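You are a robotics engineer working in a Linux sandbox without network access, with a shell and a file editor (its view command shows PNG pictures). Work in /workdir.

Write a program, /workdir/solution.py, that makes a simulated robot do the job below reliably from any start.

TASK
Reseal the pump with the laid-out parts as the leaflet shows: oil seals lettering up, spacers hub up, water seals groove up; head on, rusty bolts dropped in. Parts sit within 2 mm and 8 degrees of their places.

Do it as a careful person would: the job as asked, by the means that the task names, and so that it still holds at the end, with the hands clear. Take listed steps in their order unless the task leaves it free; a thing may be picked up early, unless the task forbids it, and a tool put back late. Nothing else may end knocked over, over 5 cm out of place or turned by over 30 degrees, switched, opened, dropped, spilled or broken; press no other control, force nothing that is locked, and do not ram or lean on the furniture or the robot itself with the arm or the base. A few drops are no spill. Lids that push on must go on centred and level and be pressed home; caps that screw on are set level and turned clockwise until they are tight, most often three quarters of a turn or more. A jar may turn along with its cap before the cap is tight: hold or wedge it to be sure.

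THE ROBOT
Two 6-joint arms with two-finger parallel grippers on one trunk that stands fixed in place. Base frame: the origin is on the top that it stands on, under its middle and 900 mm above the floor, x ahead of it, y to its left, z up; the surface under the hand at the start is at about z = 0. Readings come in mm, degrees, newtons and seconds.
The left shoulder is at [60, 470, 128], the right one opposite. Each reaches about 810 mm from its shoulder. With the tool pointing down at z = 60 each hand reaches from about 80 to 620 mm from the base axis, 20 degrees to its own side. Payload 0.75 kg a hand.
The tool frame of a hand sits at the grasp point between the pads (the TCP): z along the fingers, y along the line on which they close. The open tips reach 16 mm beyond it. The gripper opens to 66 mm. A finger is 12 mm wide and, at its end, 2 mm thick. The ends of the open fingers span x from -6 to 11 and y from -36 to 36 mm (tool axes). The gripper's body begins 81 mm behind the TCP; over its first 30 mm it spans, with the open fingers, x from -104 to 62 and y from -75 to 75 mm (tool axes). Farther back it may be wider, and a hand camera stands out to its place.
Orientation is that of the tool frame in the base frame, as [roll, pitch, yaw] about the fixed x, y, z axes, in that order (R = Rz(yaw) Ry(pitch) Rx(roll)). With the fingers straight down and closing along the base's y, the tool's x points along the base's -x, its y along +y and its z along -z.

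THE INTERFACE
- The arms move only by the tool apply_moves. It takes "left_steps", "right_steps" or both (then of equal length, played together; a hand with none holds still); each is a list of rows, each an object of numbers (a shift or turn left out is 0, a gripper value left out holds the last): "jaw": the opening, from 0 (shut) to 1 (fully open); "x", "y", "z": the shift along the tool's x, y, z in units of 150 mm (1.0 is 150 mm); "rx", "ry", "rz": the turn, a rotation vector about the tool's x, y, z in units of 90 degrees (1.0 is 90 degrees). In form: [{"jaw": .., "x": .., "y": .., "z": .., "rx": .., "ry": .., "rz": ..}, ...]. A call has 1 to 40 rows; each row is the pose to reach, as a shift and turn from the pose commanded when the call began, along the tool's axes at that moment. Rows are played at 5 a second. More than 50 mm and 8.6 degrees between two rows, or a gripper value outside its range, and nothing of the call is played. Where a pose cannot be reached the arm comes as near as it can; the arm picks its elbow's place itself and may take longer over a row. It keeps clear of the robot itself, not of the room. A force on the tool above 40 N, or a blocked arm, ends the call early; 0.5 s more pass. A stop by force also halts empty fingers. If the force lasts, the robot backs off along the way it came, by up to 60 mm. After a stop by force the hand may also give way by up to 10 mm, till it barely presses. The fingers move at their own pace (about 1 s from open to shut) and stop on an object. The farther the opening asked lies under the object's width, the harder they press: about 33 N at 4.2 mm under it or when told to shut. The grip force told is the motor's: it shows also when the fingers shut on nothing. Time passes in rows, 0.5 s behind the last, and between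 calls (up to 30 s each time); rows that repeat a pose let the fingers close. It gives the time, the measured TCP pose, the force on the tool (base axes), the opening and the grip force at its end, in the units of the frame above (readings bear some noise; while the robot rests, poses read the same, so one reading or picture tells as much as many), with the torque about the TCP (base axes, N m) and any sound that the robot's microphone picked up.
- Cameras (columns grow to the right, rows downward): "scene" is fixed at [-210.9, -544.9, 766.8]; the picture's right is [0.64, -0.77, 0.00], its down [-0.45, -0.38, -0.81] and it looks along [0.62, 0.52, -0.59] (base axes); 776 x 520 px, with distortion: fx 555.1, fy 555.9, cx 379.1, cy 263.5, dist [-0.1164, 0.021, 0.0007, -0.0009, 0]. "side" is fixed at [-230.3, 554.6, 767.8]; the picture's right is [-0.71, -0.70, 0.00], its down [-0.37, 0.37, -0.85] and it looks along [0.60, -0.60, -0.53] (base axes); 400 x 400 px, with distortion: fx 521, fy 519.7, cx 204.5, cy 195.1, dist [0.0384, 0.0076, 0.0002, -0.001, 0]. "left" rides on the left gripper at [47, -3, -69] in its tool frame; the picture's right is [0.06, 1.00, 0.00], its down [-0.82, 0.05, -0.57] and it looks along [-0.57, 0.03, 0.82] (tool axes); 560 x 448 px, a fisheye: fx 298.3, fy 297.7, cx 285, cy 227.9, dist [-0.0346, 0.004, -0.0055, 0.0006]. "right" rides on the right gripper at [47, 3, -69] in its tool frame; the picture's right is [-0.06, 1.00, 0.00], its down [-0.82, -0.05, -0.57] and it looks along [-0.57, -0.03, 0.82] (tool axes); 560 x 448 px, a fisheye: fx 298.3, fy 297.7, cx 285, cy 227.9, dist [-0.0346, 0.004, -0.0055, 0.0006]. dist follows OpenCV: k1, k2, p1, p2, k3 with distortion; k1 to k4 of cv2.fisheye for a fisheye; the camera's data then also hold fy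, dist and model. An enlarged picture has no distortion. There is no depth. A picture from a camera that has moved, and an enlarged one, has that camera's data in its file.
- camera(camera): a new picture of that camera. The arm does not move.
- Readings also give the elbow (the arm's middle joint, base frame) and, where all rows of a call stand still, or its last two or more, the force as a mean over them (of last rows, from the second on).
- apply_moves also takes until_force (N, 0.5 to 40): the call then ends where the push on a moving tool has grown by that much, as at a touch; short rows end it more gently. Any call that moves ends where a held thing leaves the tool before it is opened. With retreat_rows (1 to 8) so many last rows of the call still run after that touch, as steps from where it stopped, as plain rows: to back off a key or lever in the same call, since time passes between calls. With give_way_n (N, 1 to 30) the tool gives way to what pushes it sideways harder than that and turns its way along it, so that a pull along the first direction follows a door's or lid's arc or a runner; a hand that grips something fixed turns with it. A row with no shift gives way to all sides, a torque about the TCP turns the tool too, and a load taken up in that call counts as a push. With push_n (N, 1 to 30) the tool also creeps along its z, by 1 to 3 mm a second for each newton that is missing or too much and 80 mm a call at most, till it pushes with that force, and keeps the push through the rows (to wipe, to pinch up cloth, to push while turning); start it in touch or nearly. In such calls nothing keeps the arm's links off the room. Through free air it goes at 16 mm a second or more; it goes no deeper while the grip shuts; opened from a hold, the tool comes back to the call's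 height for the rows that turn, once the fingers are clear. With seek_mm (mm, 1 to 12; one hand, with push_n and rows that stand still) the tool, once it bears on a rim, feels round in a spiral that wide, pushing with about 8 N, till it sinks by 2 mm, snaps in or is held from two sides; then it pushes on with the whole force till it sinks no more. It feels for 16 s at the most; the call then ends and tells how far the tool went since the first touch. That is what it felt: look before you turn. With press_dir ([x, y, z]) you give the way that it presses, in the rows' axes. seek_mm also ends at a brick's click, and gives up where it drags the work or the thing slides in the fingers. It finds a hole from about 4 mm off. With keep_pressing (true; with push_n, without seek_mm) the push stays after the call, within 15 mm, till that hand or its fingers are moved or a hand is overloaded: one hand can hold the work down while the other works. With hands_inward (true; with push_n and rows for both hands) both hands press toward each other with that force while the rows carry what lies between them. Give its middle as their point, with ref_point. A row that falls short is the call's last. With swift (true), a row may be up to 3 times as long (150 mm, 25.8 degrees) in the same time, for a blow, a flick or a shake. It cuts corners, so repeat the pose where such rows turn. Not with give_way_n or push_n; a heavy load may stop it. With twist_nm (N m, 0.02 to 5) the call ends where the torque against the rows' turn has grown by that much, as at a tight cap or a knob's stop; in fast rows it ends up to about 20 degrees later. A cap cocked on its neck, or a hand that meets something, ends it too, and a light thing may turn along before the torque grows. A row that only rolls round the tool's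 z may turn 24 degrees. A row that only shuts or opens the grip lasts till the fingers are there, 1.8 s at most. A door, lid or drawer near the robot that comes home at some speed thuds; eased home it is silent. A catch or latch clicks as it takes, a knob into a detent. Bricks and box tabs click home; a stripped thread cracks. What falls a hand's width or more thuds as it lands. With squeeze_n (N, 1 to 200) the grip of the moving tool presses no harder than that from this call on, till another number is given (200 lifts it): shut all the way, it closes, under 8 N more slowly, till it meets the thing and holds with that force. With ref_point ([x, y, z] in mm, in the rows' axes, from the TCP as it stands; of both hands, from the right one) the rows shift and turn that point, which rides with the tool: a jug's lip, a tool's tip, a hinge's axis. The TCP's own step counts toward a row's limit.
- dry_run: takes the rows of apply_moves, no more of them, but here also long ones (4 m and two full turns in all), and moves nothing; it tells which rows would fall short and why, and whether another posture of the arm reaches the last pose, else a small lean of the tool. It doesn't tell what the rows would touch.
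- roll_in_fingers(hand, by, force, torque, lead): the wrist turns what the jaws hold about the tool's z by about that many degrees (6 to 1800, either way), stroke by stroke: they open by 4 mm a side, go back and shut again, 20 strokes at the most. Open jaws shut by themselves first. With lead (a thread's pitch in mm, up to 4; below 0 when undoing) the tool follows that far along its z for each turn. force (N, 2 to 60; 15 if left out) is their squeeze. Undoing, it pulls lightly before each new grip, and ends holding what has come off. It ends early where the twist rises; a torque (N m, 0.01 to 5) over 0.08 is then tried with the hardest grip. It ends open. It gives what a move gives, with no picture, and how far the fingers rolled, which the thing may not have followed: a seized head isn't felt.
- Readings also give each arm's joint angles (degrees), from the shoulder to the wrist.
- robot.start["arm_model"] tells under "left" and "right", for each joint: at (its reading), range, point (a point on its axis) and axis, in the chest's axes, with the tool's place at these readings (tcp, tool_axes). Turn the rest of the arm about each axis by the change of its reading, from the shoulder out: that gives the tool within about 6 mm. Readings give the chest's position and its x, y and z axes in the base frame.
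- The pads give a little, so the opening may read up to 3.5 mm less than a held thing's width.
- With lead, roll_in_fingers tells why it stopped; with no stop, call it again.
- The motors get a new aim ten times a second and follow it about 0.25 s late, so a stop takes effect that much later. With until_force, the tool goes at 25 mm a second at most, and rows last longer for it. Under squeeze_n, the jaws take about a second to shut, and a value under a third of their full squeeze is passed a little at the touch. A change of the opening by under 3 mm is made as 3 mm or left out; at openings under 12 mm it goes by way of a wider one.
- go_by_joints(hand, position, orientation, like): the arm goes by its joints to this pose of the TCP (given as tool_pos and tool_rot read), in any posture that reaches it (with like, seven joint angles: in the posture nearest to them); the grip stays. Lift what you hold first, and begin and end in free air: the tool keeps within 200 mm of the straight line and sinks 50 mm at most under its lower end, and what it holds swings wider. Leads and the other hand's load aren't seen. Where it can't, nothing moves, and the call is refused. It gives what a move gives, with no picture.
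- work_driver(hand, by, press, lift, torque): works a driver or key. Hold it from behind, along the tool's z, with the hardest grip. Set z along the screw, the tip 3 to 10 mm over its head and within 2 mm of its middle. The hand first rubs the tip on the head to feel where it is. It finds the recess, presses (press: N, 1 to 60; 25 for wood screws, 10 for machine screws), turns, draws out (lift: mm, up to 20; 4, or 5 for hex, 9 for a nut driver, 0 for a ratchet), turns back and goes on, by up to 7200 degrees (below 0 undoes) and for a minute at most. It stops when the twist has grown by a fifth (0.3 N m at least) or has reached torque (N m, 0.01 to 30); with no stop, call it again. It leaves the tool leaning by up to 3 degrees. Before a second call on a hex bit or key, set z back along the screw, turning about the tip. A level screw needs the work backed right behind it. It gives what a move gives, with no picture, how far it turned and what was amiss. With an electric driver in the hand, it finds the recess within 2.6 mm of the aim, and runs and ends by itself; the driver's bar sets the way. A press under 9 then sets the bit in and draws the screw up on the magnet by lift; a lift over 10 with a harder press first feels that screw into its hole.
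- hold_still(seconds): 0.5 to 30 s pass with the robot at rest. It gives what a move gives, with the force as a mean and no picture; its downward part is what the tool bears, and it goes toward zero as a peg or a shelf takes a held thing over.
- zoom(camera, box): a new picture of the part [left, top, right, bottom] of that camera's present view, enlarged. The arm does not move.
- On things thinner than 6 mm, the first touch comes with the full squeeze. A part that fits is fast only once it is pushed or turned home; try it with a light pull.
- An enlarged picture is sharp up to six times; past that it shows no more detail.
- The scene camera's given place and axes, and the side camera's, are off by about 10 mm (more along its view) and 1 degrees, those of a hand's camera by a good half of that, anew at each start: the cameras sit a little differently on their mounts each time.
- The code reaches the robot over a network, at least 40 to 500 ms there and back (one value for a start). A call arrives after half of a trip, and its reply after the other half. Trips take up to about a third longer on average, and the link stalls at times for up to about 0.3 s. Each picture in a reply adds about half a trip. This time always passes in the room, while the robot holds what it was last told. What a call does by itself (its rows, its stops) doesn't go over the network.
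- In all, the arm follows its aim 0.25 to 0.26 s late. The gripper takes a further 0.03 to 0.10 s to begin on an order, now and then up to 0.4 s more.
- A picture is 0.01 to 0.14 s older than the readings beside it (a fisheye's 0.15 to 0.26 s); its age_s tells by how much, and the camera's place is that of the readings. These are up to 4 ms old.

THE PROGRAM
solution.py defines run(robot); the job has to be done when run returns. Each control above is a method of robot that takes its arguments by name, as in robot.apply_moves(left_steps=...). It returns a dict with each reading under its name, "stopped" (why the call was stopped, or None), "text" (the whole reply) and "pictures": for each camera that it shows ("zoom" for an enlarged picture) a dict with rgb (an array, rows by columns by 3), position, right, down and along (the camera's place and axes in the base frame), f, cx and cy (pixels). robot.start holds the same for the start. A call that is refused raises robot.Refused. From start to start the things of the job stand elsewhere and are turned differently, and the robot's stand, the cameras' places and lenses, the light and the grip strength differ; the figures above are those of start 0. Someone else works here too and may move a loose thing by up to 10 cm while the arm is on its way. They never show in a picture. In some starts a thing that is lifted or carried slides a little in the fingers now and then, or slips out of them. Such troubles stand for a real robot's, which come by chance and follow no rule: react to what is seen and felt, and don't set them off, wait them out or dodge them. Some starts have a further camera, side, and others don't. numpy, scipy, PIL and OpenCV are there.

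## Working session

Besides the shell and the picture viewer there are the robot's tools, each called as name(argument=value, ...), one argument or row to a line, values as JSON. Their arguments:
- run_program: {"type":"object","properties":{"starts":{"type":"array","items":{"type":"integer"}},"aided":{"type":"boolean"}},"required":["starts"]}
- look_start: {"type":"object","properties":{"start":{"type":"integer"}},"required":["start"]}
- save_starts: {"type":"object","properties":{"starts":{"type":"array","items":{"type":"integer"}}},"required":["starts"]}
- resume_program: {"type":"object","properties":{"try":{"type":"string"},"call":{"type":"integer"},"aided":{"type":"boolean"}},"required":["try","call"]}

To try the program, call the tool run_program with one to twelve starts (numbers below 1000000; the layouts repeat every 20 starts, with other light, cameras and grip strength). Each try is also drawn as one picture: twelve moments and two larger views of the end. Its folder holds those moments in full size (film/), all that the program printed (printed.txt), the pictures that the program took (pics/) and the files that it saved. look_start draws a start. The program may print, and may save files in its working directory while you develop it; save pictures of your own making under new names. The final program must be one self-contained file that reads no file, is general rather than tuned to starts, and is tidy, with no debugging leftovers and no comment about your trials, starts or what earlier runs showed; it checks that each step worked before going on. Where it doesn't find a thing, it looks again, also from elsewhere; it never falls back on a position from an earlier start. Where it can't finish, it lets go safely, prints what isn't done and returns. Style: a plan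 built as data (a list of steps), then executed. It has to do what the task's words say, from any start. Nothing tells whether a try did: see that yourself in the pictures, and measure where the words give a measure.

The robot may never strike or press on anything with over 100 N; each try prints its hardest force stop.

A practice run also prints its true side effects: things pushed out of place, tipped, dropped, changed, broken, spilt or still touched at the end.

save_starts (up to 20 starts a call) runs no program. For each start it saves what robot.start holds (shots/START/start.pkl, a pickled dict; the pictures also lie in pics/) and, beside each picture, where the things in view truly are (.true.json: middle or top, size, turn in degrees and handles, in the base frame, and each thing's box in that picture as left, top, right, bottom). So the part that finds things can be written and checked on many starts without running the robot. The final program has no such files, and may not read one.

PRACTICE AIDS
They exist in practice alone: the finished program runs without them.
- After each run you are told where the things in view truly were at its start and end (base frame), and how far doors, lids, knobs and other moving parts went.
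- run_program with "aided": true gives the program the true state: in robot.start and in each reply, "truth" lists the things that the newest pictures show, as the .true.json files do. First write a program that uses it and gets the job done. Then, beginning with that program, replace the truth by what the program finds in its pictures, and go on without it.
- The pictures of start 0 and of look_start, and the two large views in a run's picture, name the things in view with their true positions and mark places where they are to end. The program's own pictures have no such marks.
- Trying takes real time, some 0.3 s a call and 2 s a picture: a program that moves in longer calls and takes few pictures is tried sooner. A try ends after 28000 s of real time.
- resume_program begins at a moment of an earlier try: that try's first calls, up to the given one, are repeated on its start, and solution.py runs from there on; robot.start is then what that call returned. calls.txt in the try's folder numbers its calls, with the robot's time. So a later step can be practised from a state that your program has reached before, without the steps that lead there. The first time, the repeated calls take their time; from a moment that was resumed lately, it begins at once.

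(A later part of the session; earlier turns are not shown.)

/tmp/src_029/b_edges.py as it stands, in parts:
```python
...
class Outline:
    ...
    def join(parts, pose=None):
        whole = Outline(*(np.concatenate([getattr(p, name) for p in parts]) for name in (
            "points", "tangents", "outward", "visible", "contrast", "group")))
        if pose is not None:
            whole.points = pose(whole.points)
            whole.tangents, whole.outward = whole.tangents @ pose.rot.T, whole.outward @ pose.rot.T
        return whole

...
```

```bash
cd /workdir; cat > /tmp/t.py <<'E'
import re,glob,sys,numpy as np
num=lambda s:[float(x) for x in re.findall(r'-?\d+\.?\d*',s)]
for f in sorted(glob.glob('/workdir/runs/%s_*/out.txt'%sys.argv[1])):
    L=open(f).read().split('\n'); row=None
    for l in L:
        if '] hold bolt' in l: h=num(l)
        if '] boss ' in l:
            v=num(l); row='%s:%d b%d w%d/%d hs%.2f sw%.0f bs%.1f'%(f.split('/')[3][-2:],v[0],v[1],v[6],v[7],h[8],h[7],v[5]); tips=[]
        if '] tip' in l: tips.append(num(l)[1:])
        if row and ('] missed' in l or 'RESULT bolt' in l):
            print(row,'MISS' if 'missed' in l else 'ok  ',' '.join('(%.1f %.1f %.1f)'%tuple(t) for t in tips)); row=None
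E
python /tmp/t.py 029
```

```text
30:478 b0 w15/-1 hs0.63 sw4 bs1.0 MISS (-1.4 -0.8 -2.7) (-0.9 -0.9 -3.2) (1.8 0.4 -3.8) (1.7 2.1 -3.1) (1.3 0.8 -3.2)
30:493 b0 w-110/1 hs0.71 sw2 bs1.0 ok   (2.7 -2.4 -0.0) (3.2 -1.4 -0.0) (3.3 1.6 -0.2) (1.4 2.5 -7.2) (0.7 0.6 -8.2)
30:537 b1 w-115/1 hs0.74 sw1 bs1.0 MISS (0.5 -1.4 -0.1) (0.4 0.5 -3.8) (1.2 1.4 -3.9) (1.9 1.8 -4.2)
30:549 b1 w-100/1 hs0.83 sw2 bs1.0 MISS (0.5 -1.7 -0.3) (0.6 1.0 -1.5) (0.8 1.0 -3.9) (1.6 1.2 -4.1)
30:562 b1 w-100/1 hs0.75 sw2 bs1.0 ok   (0.1 -0.0 -0.8) (0.1 0.3 -3.9) (1.2 1.1 -4.1) (0.2 0.2 -12.0)
30:588 b2 w30/1 hs0.70 sw2 bs1.0 ok   (-1.0 -1.6 0.8) (-0.8 1.1 0.1) (-1.1 2.1 -6.8) (-1.2 1.5 -12.1)
30:623 b3 w40/1 hs0.63 sw2 bs1.0 ok   (-0.1 -2.3 0.4) (-0.3 0.8 -1.3) (-0.6 1.8 -5.7) (-0.4 0.8 -10.2)
30:664 b4 w55/1 hs0.73 sw1 bs1.0 ok   (-1.1 -2.9 0.9) (-0.1 0.5 -0.9) (-0.3 1.1 -6.7) (-0.6 0.8 -11.5)
31:437 b0 w-120/1 hs0.73 sw2 bs1.0 MISS (-0.3 -0.9 -0.7) (1.1 2.1 -1.7) (0.9 2.2 -5.6) (0.9 1.3 -10.1)
31:451 b0 w-120/1 hs0.67 sw2 bs1.0 MISS (-0.6 -0.7 0.3) (0.7 0.7 -1.1) (1.4 1.7 -5.3) (0.7 0.3 -9.3)
31:465 b0 w-120/1 hs0.72 sw2 bs1.0 ok   (0.3 -0.1 -1.4) (0.1 0.3 -1.8) (0.6 1.3 -4.7) (0.3 0.8 -8.6)
31:490 b1 w-155/-1 hs0.60 sw2 bs1.0 MISS (-0.7 -1.9 0.7) (-0.5 -0.1 -1.6) (-0.1 0.4 -3.0) (0.0 0.0 -3.2)
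31:503 b1 w-155/-1 hs0.68 sw0 bs1.0 ok   (-0.6 -2.7 1.3) (-0.7 0.1 -1.1) (-0.6 0.6 -6.2) (-0.7 -0.2 -11.2)
31:540 b2 w60/1 hs0.70 sw1 bs1.0 ok   (-0.6 -2.5 0.5) (-0.8 0.6 -1.6) (-0.7 1.2 -6.0) (-0.9 0.3 -10.2)
31:572 b3 w55/1 hs0.62 sw2 bs1.0 ok   (-0.6 -3.6 2.5) (-0.8 -0.1 0.8) (-0.8 0.1 -4.6) (-0.3 -0.1 -10.8)
31:606 b4 w45/1 hs0.81 sw2 bs1.0 ok   (-0.1 -3.2 0.5) (-0.3 0.0 -0.9) (-0.4 1.2 -5.7) (-0.3 -0.1 -9.6)
32:391 b0 w-120/1 hs0.65 sw1 bs0.9 ok   (-0.3 -1.2 0.8) (-0.6 1.9 -1.6) (-0.3 2.0 -5.2) (-0.5 1.0 -9.6)
32:411 b1 w-35/1 hs0.55 sw0 bs0.9 MISS (0.4 -1.5 -2.2) (0.8 -0.7 -2.8) (0.1 4.0 -2.6) (0.2 4.2 -4.1) (3.3 3.6 -4.4)
32:462 b1 w-30/1 hs0.58 sw1 bs0.9 MISS (0.5 -1.7 -2.8) (0.6 -1.3 -3.6) (0.8 -1.3 -3.8) (0.9 -1.3 -3.9) (1.6 0.2 -1.5) (1.1 8.1 -2.9) (3.3 6.9 -3.0)
32:506 b1 w-60/1 hs0.63 sw1 bs0.7 ok   (0.7 -2.4 -0.5) (0.9 0.6 -2.3) (0.5 1.2 -4.8) (1.1 0.4 -9.3)
32:544 b2 w60/1 hs0.73 sw0 bs0.9 ok   (-0.6 -3.0 0.3) (-0.6 -0.0 -1.1) (-0.3 0.5 -5.5) (-0.7 0.1 -11.5)
32:615 b3 w60/1 hs0.44 sw4 bs0.6 MISS (-0.6 -2.2 -2.2) (-1.2 0.3 -1.8) (-1.7 1.1 -5.8) (-0.2 -0.8 -6.7)
32:629 b3 w65/1 hs0.49 sw3 bs0.8 MISS (-1.0 -2.9 -1.6) (-1.0 0.6 -2.0) (-1.8 0.6 -5.9) (-0.3 -1.4 -6.2)
32:640 b3 w65/1 hs0.48 sw2 bs0.6 MISS (-1.0 -2.4 -2.5) (-0.4 0.2 -0.8) (-2.2 0.3 -5.6) (-0.8 -1.3 -6.2)
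32:653 b3 w70/1 hs0.44 sw8 bs0.6 MISS (-0.8 -2.3 -2.3) (-1.8 0.4 -1.8) (-2.1 1.6 -6.5) (-3.3 -0.2 -11.1)
32:665 b3 w65/1 hs0.44 sw3 bs0.6 MISS (-1.0 -2.5 -2.4) (-1.5 1.0 -2.4) (-1.3 1.5 -6.4) (-0.7 -1.7 -6.5)
32:678 b3 w70/1 hs0.47 sw0 bs0.4 MISS (-0.9 -1.6 -3.5) (-0.3 1.9 -2.0) (-1.7 1.7 -5.8) (-0.1 -0.1 -6.6)
32:691 b3 w70/1 hs0.40 sw2 bs0.4 MISS (-1.4 -2.2 -2.7) (-1.9 1.8 -2.9) (-2.2 0.8 -6.2) (-2.6 -0.2 -11.5)
32:703 b3 w70/1 hs0.40 sw0 bs0.5 MISS (-0.9 -2.7 -2.8) (-1.8 1.4 -1.9) (-1.4 1.1 -5.7) (-2.3 0.1 -10.8)
32:716 b3 w70/1 hs0.41 sw0 bs0.5 MISS (-1.1 -1.7 -2.8) (-1.8 1.3 -1.8) (-1.7 1.2 -5.8) (-2.2 0.6 -11.2)
32:728 b3 w70/1 hs0.46 sw0 bs0.5 MISS (-0.7 -1.9 -2.4) (-1.7 0.6 -2.4) (-1.2 1.6 -6.2) (-2.3 0.3 -11.4)
32:853 b4 w60/1 hs0.62 sw1 bs0.8 MISS (0.0 -1.7 -1.9) (-0.3 1.1 -0.3) (-0.8 0.6 -1.0)
32:865 b4 w60/1 hs0.66 sw0 bs0.7 ok   (0.5 -2.2 -1.2) (0.5 0.6 -0.5) (0.0 0.6 -5.7) (0.0 -0.7 -9.8)
34:399 b0 w-120/1 hs0.76 sw1 bs1.0 MISS (-1.2 0.1 -0.8) (-1.0 4.9 -2.2) (-0.2 4.8 -3.0) (0.4 4.9 -3.1)
34:412 b0 w-120/1 hs0.74 sw1 bs1.0 MISS (-0.1 -0.1 -0.9) (-0.9 5.2 -1.8) (0.0 5.1 -2.5) (1.2 5.2 -3.0)
34:422 b0 w-120/1 hs0.56 sw3 bs1.0 MISS (-0.3 0.3 1.0) (-0.1 3.7 -2.2) (0.8 4.5 -3.2) (0.8 3.8 -3.4)
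34:432 b0 w-120/1 hs0.60 sw1 bs1.0 MISS (-0.3 -0.3 -1.3) (-0.6 6.0 -2.4) (0.4 4.7 -2.8) (1.4 4.4 -3.3)
34:445 b0 w-120/1 hs0.58 sw2 bs1.0 MISS (-0.8 0.4 -1.3) (-0.9 4.1 -2.1) (0.2 4.8 -3.0) (1.3 4.6 -3.2)
34:458 b0 w-120/1 hs0.52 sw2 bs1.0 MISS (-0.3 0.5 -1.8) (0.1 5.3 -2.4) (0.7 4.9 -2.9) (1.6 4.8 -3.3)
34:468 b0 w-155/-1 hs0.55 sw2 bs1.0 MISS (-1.7 -3.3 0.2) (-0.8 0.0 -1.6) (-1.9 -0.0 -2.5) (-0.2 -1.8 -3.3)
34:481 b0 w-155/-1 hs0.53 sw4 bs1.0 MISS (-1.1 -2.6 -0.8) (-0.1 -0.1 -2.1) (-1.9 0.6 -2.6) (-0.8 -0.7 -3.3)
34:507 b0 w-120/1 hs0.82 sw1 bs1.0 MISS (-0.4 -0.3 -1.9) (-0.2 4.1 -3.4) (0.2 4.1 -6.7) (-0.3 2.2 -10.5)
34:529 b1 w-60/1 hs0.66 sw1 bs1.0 MISS (1.2 -0.4 -3.2) (2.8 0.8 -4.0) (3.2 1.2 -6.8) (2.6 1.0 -9.6)
34:540 b1 w-35/1 hs0.64 sw4 bs1.0 ok   (2.4 -0.6 -4.4) (1.9 -0.2 -3.1) (3.0 0.4 -7.2) (3.3 0.3 -7.1)
34:575 b2 w60/1 hs0.67 sw1 bs0.9 ok   (-0.1 -3.1 -0.4) (-0.3 -0.4 -2.2) (-0.5 1.2 -2.1) (-0.3 1.2 -6.5) (-0.9 -1.4 -12.6)
34:653 b3 w60/1 hs0.64 sw2 bs1.0 ok   (-0.2 -4.6 -1.3) (0.0 -1.5 -2.4) (0.0 0.1 -3.0) (-0.6 0.2 -7.1) (-0.7 -1.0 -11.4)
34:689 b4 w40/1 hs0.69 sw2 bs1.0 ok   (2.0 -5.3 -0.6) (0.7 -1.1 -2.3) (0.1 -0.0 -2.0) (0.1 0.4 -6.6) (-0.3 -0.8 -12.7)
37:514 b0 w-120/1 hs0.79 sw2 bs1.0 MISS (0.7 -1.2 -3.7) (1.3 -0.6 -3.1) (1.2 1.6 -3.5) (1.5 3.0 -5.0) (0.7 0.7 -11.2)
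37:527 b0 w-120/1 hs0.76 sw0 bs1.0 MISS (0.3 -0.7 -2.5) (0.9 0.3 -2.6) (1.2 1.2 -5.4) (1.2 0.6 -10.8)
37:539 b0 w-120/1 hs0.66 sw1 bs1.0 MISS (-0.2 0.1 -0.2) (-0.6 2.3 -0.9) (-0.1 4.0 -2.0) (0.6 4.4 -2.2)
37:550 b0 w-120/1 hs0.65 sw1 bs1.0 MISS (0.6 -0.6 -2.1) (0.7 0.5 -2.5) (0.8 1.4 -5.0) (0.9 1.1 -8.4)
37:564 b0 w-120/1 hs0.69 sw1 bs1.0 MISS (0.2 -1.3 -3.8) (0.7 -1.2 -5.0) (0.8 1.5 -5.5) (1.1 3.1 -5.3) (1.2 1.1 -9.8)
37:578 b0 w-125/1 hs0.67 sw2 bs1.0 MISS (-0.4 0.4 0.2) (0.1 2.1 -0.1) (1.1 4.5 -0.9)
37:590 b0 w-125/1 hs0.78 sw1 bs1.0 ok   (0.1 -0.7 -3.0) (0.1 0.8 -2.5) (0.3 1.5 -4.8) (0.3 1.3 -8.7)
37:612 b1 w-115/1 hs0.79 sw0 bs1.0 MISS (-0.7 -0.5 -1.2) (-0.8 4.0 -2.0) (0.8 4.8 -2.7) (0.7 5.0 -2.8)
37:625 b1 w-115/1 hs0.57 sw1 bs1.0 MISS (-0.7 1.0 1.1) (-0.7 3.0 -1.5) (0.6 4.5 -2.5) (1.1 5.1 -2.7)
37:637 b1 w-115/1 hs0.62 sw0 bs1.0 ok   (-0.0 -0.7 -2.9) (0.5 -0.4 -3.5) (0.2 1.5 -3.5) (0.7 2.8 -4.9) (0.6 1.7 -9.6)
37:671 b2 w45/1 hs0.59 sw1 bs1.0 MISS (-0.2 -3.2 -1.5) (0.0 -0.5 -1.6) (-0.1 1.1 -0.9) (-1.1 1.1 -1.9) (3.1 -2.5 -2.9)
37:681 b2 w20/-1 hs0.55 sw7 bs1.0 MISS (-0.3 -0.2 -2.0) (1.0 0.5 -2.4) (1.4 1.4 -6.5) (2.9 1.9 -6.3)
37:692 b2 w60/1 hs0.57 sw2 bs0.9 MISS (-0.4 -2.9 -2.0) (-0.5 -0.3 -1.7) (-0.0 1.1 -1.5) (-0.7 2.1 -1.5) (-1.3 -1.6 -1.8)
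37:706 b2 w70/1 hs0.61 sw1 bs0.9 MISS (-0.2 -2.0 -3.5) (-0.6 -0.9 -2.2) (0.3 1.0 -1.4) (-0.8 2.1 -1.4)
37:719 b2 w70/1 hs0.60 sw2 bs0.9 MISS (-0.4 -2.5 -1.4) (-0.3 -0.7 -2.3) (0.2 1.2 -0.7) (-1.7 2.3 -1.2)
37:729 b2 w55/1 hs0.55 sw1 bs1.0 MISS (-0.6 -3.1 -1.3) (-0.5 -0.8 -1.2) (-0.5 -0.3 -0.7) (-0.4 0.8 -1.0)
37:740 b2 w65/1 hs0.66 sw1 bs1.0 MISS (-0.8 -2.0 -3.3) (-0.3 -1.6 -2.8) (0.1 0.5 -0.2) (-0.4 1.4 -0.8)
37:751 b2 w65/1 hs0.63 sw1 bs1.0 MISS (-0.8 -4.0 -0.3) (-1.0 -1.4 -1.6) (-0.2 -0.3 -1.1) (0.9 0.9 -0.6) (-0.1 2.4 -0.6)
37:765 b2 w65/1 hs0.61 sw1 bs1.0 ok   (-0.1 -2.5 -1.1) (-0.3 -0.7 -0.9) (-0.1 -0.1 -0.6) (-0.2 -0.2 -5.0) (-0.9 -1.5 -11.3)
38:837 b0 w-120/1 hs0.60 sw1 bs1.0 MISS (-0.6 -1.6 -2.7) (-0.8 4.0 -3.0) (-0.1 3.3 -4.8) (-0.5 3.1 -5.1)
38:847 b0 w-125/1 hs0.75 sw1 bs1.0 MISS (-0.3 -1.7 -2.1) (-0.4 2.7 -3.3) (0.5 2.7 -4.3) (0.4 2.9 -5.0)
38:856 b0 w-115/1 hs0.63 sw1 bs1.0 MISS (-0.6 -2.3 -2.5) (-0.6 3.4 -3.4) (0.2 2.7 -4.1) (1.0 3.3 -4.6)
38:866 b0 w-115/1 hs0.63 sw1 bs1.0 MISS (-0.5 -0.3 -2.2) (0.1 3.3 -2.2) (0.8 3.0 -4.0) (1.4 3.4 -4.5)
38:876 b0 w-120/1 hs0.54 sw0 bs1.0 MISS (-0.6 -0.2 -3.0) (-0.3 1.3 -2.8) (0.6 3.5 -3.8) (0.5 3.5 -4.1)
38:887 b0 w-120/1 hs0.56 sw0 bs1.0 MISS (0.6 -1.8 -2.7) (-0.1 1.6 -2.1) (0.9 2.2 -3.5) (1.6 3.1 -4.2)
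38:898 b0 w-120/1 hs0.55 sw1 bs1.0 MISS (-0.1 -1.2 -2.8) (-0.2 3.7 -1.8) (0.5 2.9 -3.6) (0.5 3.0 -4.2)
38:907 b0 w-120/1 hs0.61 sw0 bs1.0 MISS (-0.2 -0.4 -0.7) (-0.7 3.8 -2.5) (0.8 2.9 -3.4) (1.5 3.4 -4.1)
38:917 b0 w-120/1 hs0.63 sw0 bs1.0 ok   (0.3 -1.7 -2.1) (0.6 0.8 -2.8) (0.7 1.9 -4.2) (0.6 1.8 -8.1)
38:936 b1 w-115/1 hs0.78 sw1 bs1.0 ok   (-0.1 -1.1 -0.8) (-0.1 1.9 -1.0) (0.0 3.4 -3.3) (-0.4 1.5 -10.0)
38:972 b2 w50/1 hs0.72 sw1 bs0.9 ok   (-0.8 -2.3 -1.6) (0.2 0.6 -1.4) (-0.5 0.1 -2.7) (0.1 -1.5 -8.3)
39:580 b0 w-115/1 hs0.74 sw1 bs1.0 MISS (0.0 -1.1 0.5) (1.4 1.7 -2.4) (1.4 1.5 -6.3) (1.1 0.8 -9.7)
39:590 b0 w-120/1 hs0.69 sw3 bs1.0 ok   (-0.4 -0.9 -0.0) (-0.5 0.1 -2.6) (0.0 1.2 -6.3) (-0.8 0.2 -12.0)
39:623 b1 w-115/1 hs0.72 sw2 bs1.0 ok   (-0.0 -0.2 0.6) (-0.5 1.4 -2.3) (-0.3 2.1 -6.0) (-0.7 1.5 -9.5)
39:643 b2 w60/1 hs0.56 sw1 bs1.0 MISS (-0.1 -2.8 -2.0) (-0.2 1.1 -1.9) (-1.4 1.7 -3.0) (-1.1 -0.4 -3.2)
39:654 b2 w65/1 hs0.56 sw3 bs1.0 MISS (-1.0 -2.5 -1.3) (-1.9 0.3 -1.8) (-2.5 2.2 -2.8) (-2.8 -0.1 -2.9)
39:665 b2 w65/1 hs0.52 sw1 bs0.9 ok   (-0.3 -2.0 -1.8) (0.2 0.2 -2.6) (-0.1 1.4 -6.4) (0.6 1.0 -11.9)
39:697 b3 w55/1 hs0.74 sw0 bs1.0 ok   (0.0 -2.6 0.7) (-0.5 0.1 -0.9) (-0.4 0.7 -6.3) (-0.7 -0.5 -11.3)
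39:730 b4 w50/1 hs0.73 sw1 bs1.0 ok   (-0.2 -2.7 0.7) (-0.9 0.3 -1.1) (-0.4 1.1 -6.6) (-0.7 -0.2 -11.3)
53:452 b0 w-120/1 hs0.63 sw0 bs0.9 ok   (0.4 -1.9 -1.9) (-0.1 0.3 -2.8) (-0.1 1.4 -5.2) (-0.0 0.4 -10.7)
53:473 b1 w-85/1 hs0.65 sw1 bs0.9 ok   (-0.6 -0.8 -2.3) (0.4 0.1 -2.6) (0.6 1.1 -4.6) (-0.1 0.5 -10.8)
53:508 b2 w50/1 hs0.56 sw2 bs0.9 MISS (-0.4 -2.8 -1.4) (-0.0 1.0 -1.5) (0.1 1.1 -5.5) (-0.1 -0.8 -5.7)
53:519 b2 w80/1 hs0.61 sw0 bs1.0 MISS (-0.1 -1.8 -1.2) (-0.1 0.2 -1.7) (-0.9 1.2 -1.4)
53:527 b2 w75/1 hs0.58 sw2 bs1.0 ok   (-0.2 -2.0 -0.6) (0.3 0.3 -1.7) (0.2 0.9 -5.9) (-0.3 0.4 -10.8)
53:561 b3 w60/1 hs0.68 sw0 bs0.9 ok   (-0.1 -3.1 0.6) (-0.4 0.6 -1.0) (-0.3 0.9 -5.4) (-0.7 -0.3 -10.7)
53:593 b4 w45/1 hs0.53 sw1 bs0.9 ok   (0.0 -2.6 -1.1) (-0.0 0.4 -1.2) (0.1 1.0 -6.0) (-0.4 0.6 -11.6)
```

```bash
cd /workdir; ls; ls dev dev/src; wc -l dev/src/*; cat dev/exp11.py; cat dev/sub.py
```

```text
dev
mont.py
pics
runs
shots
solution.py
start0
dev:
__pycache__
ba.py
boltlib.py
calls.py
devlib.py
exp1.py
exp10.py
exp11.py
exp2.py
exp3.py
exp3b.py
exp4.py
exp4b.py
exp5.py
exp6.py
exp7.py
exp8.py
exp9.py
fitshape.py
fr.py
gauge.py
geo.py
holds.py
joints.py
kfit.py
kin.py
lag.py
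lib0.py
mapdev.py
multi.py
old_edges.py
pics.py
src
src_025
src_026
sub.py
t_bolt.py
t_hop.py
t_insp.py
t_map.py
t_plan.py

dev/src:
a_core.py
b_edges.py
c_parts.py
d_map.py
e_see.py
f_bench.py
g_stock.py
h_handle.py
i_rings.py
j_head.py
k_bolts.py
z_plan.py
   663 dev/src/a_core.py
   183 dev/src/b_edges.py
   144 dev/src/c_parts.py
   123 dev/src/d_map.py
   206 dev/src/e_see.py
   112 dev/src/f_bench.py
   182 dev/src/g_stock.py
   192 dev/src/h_handle.py
   173 dev/src/i_rings.py
   234 dev/src/j_head.py
   141 dev/src/k_bolts.py
    65 dev/src/z_plan.py
  2418 total
import sys; sys.path.insert(0,'/workdir/dev')
from devlib import *
import resource, traceback
S=load()
from sol import *
note=lambda *a: S.note(*a)
CAP=60*60
RESUME=None
def run(robot):
    t0=time.time(); r=begin(S,robot); done=[]; steps=PLAN
    if RESUME:
        w=restore(S,r,*RESUME[:2]); steps=PLAN[RESUME[2]:]
        for k in ('spacer_tops','bosses','bolt_views'): w.__dict__.setdefault(k,{})
    else: w=S.Mechanic(r)
    open('src.py','w').write(source())
    try:
        for n,step in enumerate(steps):
            if time.time()-t0>CAP: note('TIME CAP'); break
            note('=== STEP',step.name,'t %.0f real %.0f cpu %.0f'%(w.left.reading['time'],time.time()-t0,time.process_time()))
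            try: w.perform(step); done.append('.')
            except Exception as e:
                note('FAILED',repr(e)); done.append('X')
                if not isinstance(e,S.Failed): note(traceback.format_exc())
                if w.pump is None or step.kind in ('head',None) or done.count('X')>2: break
                w.active.load=0; w.active.grip(40); w.active.rise(25)
                for p in w.parts: p.hold=None
            if n==0: savecal(w.arms,'cal.pkl')
            if PLAN.index(step) in (8,9,14): checkpoint(w,r,{8:'w',9:'h',14:'b'}[PLAN.index(step)])
        w.stand_clear()
    except Exception: note(traceback.format_exc())
    print(''.join(done),'calls',r.n,'real %.0f cpu %.0f rss %d'%(time.time()-t0,time.process_time(),resource.getrusage(0).ru_maxrss/1024))
def sub(f,a,b):
    f='/workdir/dev/src/'+f.replace('.py','')+'.py'; s=open(f).read(); assert s.count(a)==1,(s.count(a),a); open(f,'w').write(s.replace(a,b))
def redef(f,name,text):
    """replace a def (function or method) by new text"""
    import re
    f='/workdir/dev/src/'+f.replace('.py','')+'.py'; L=open(f).read().split('\n')
    i=[k for k,l in enumerate(L) if re.match(r'\s*def %s\('%name,l)]; assert len(i)==1,(name,i); i=i[0]
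    ind=len(L[i])-len(L[i].lstrip()); j=i+1
    while j<len(L) and (not L[j].strip() or len(L[j])-len(L[j].lstrip())>ind): j+=1
    while not L[j-1].strip(): j-=1
    open(f,'w').write('\n'.join(L[:i]+(text.strip('\n').split('\n') if text.strip() else [])+L[j+(not text.strip()):]))
```

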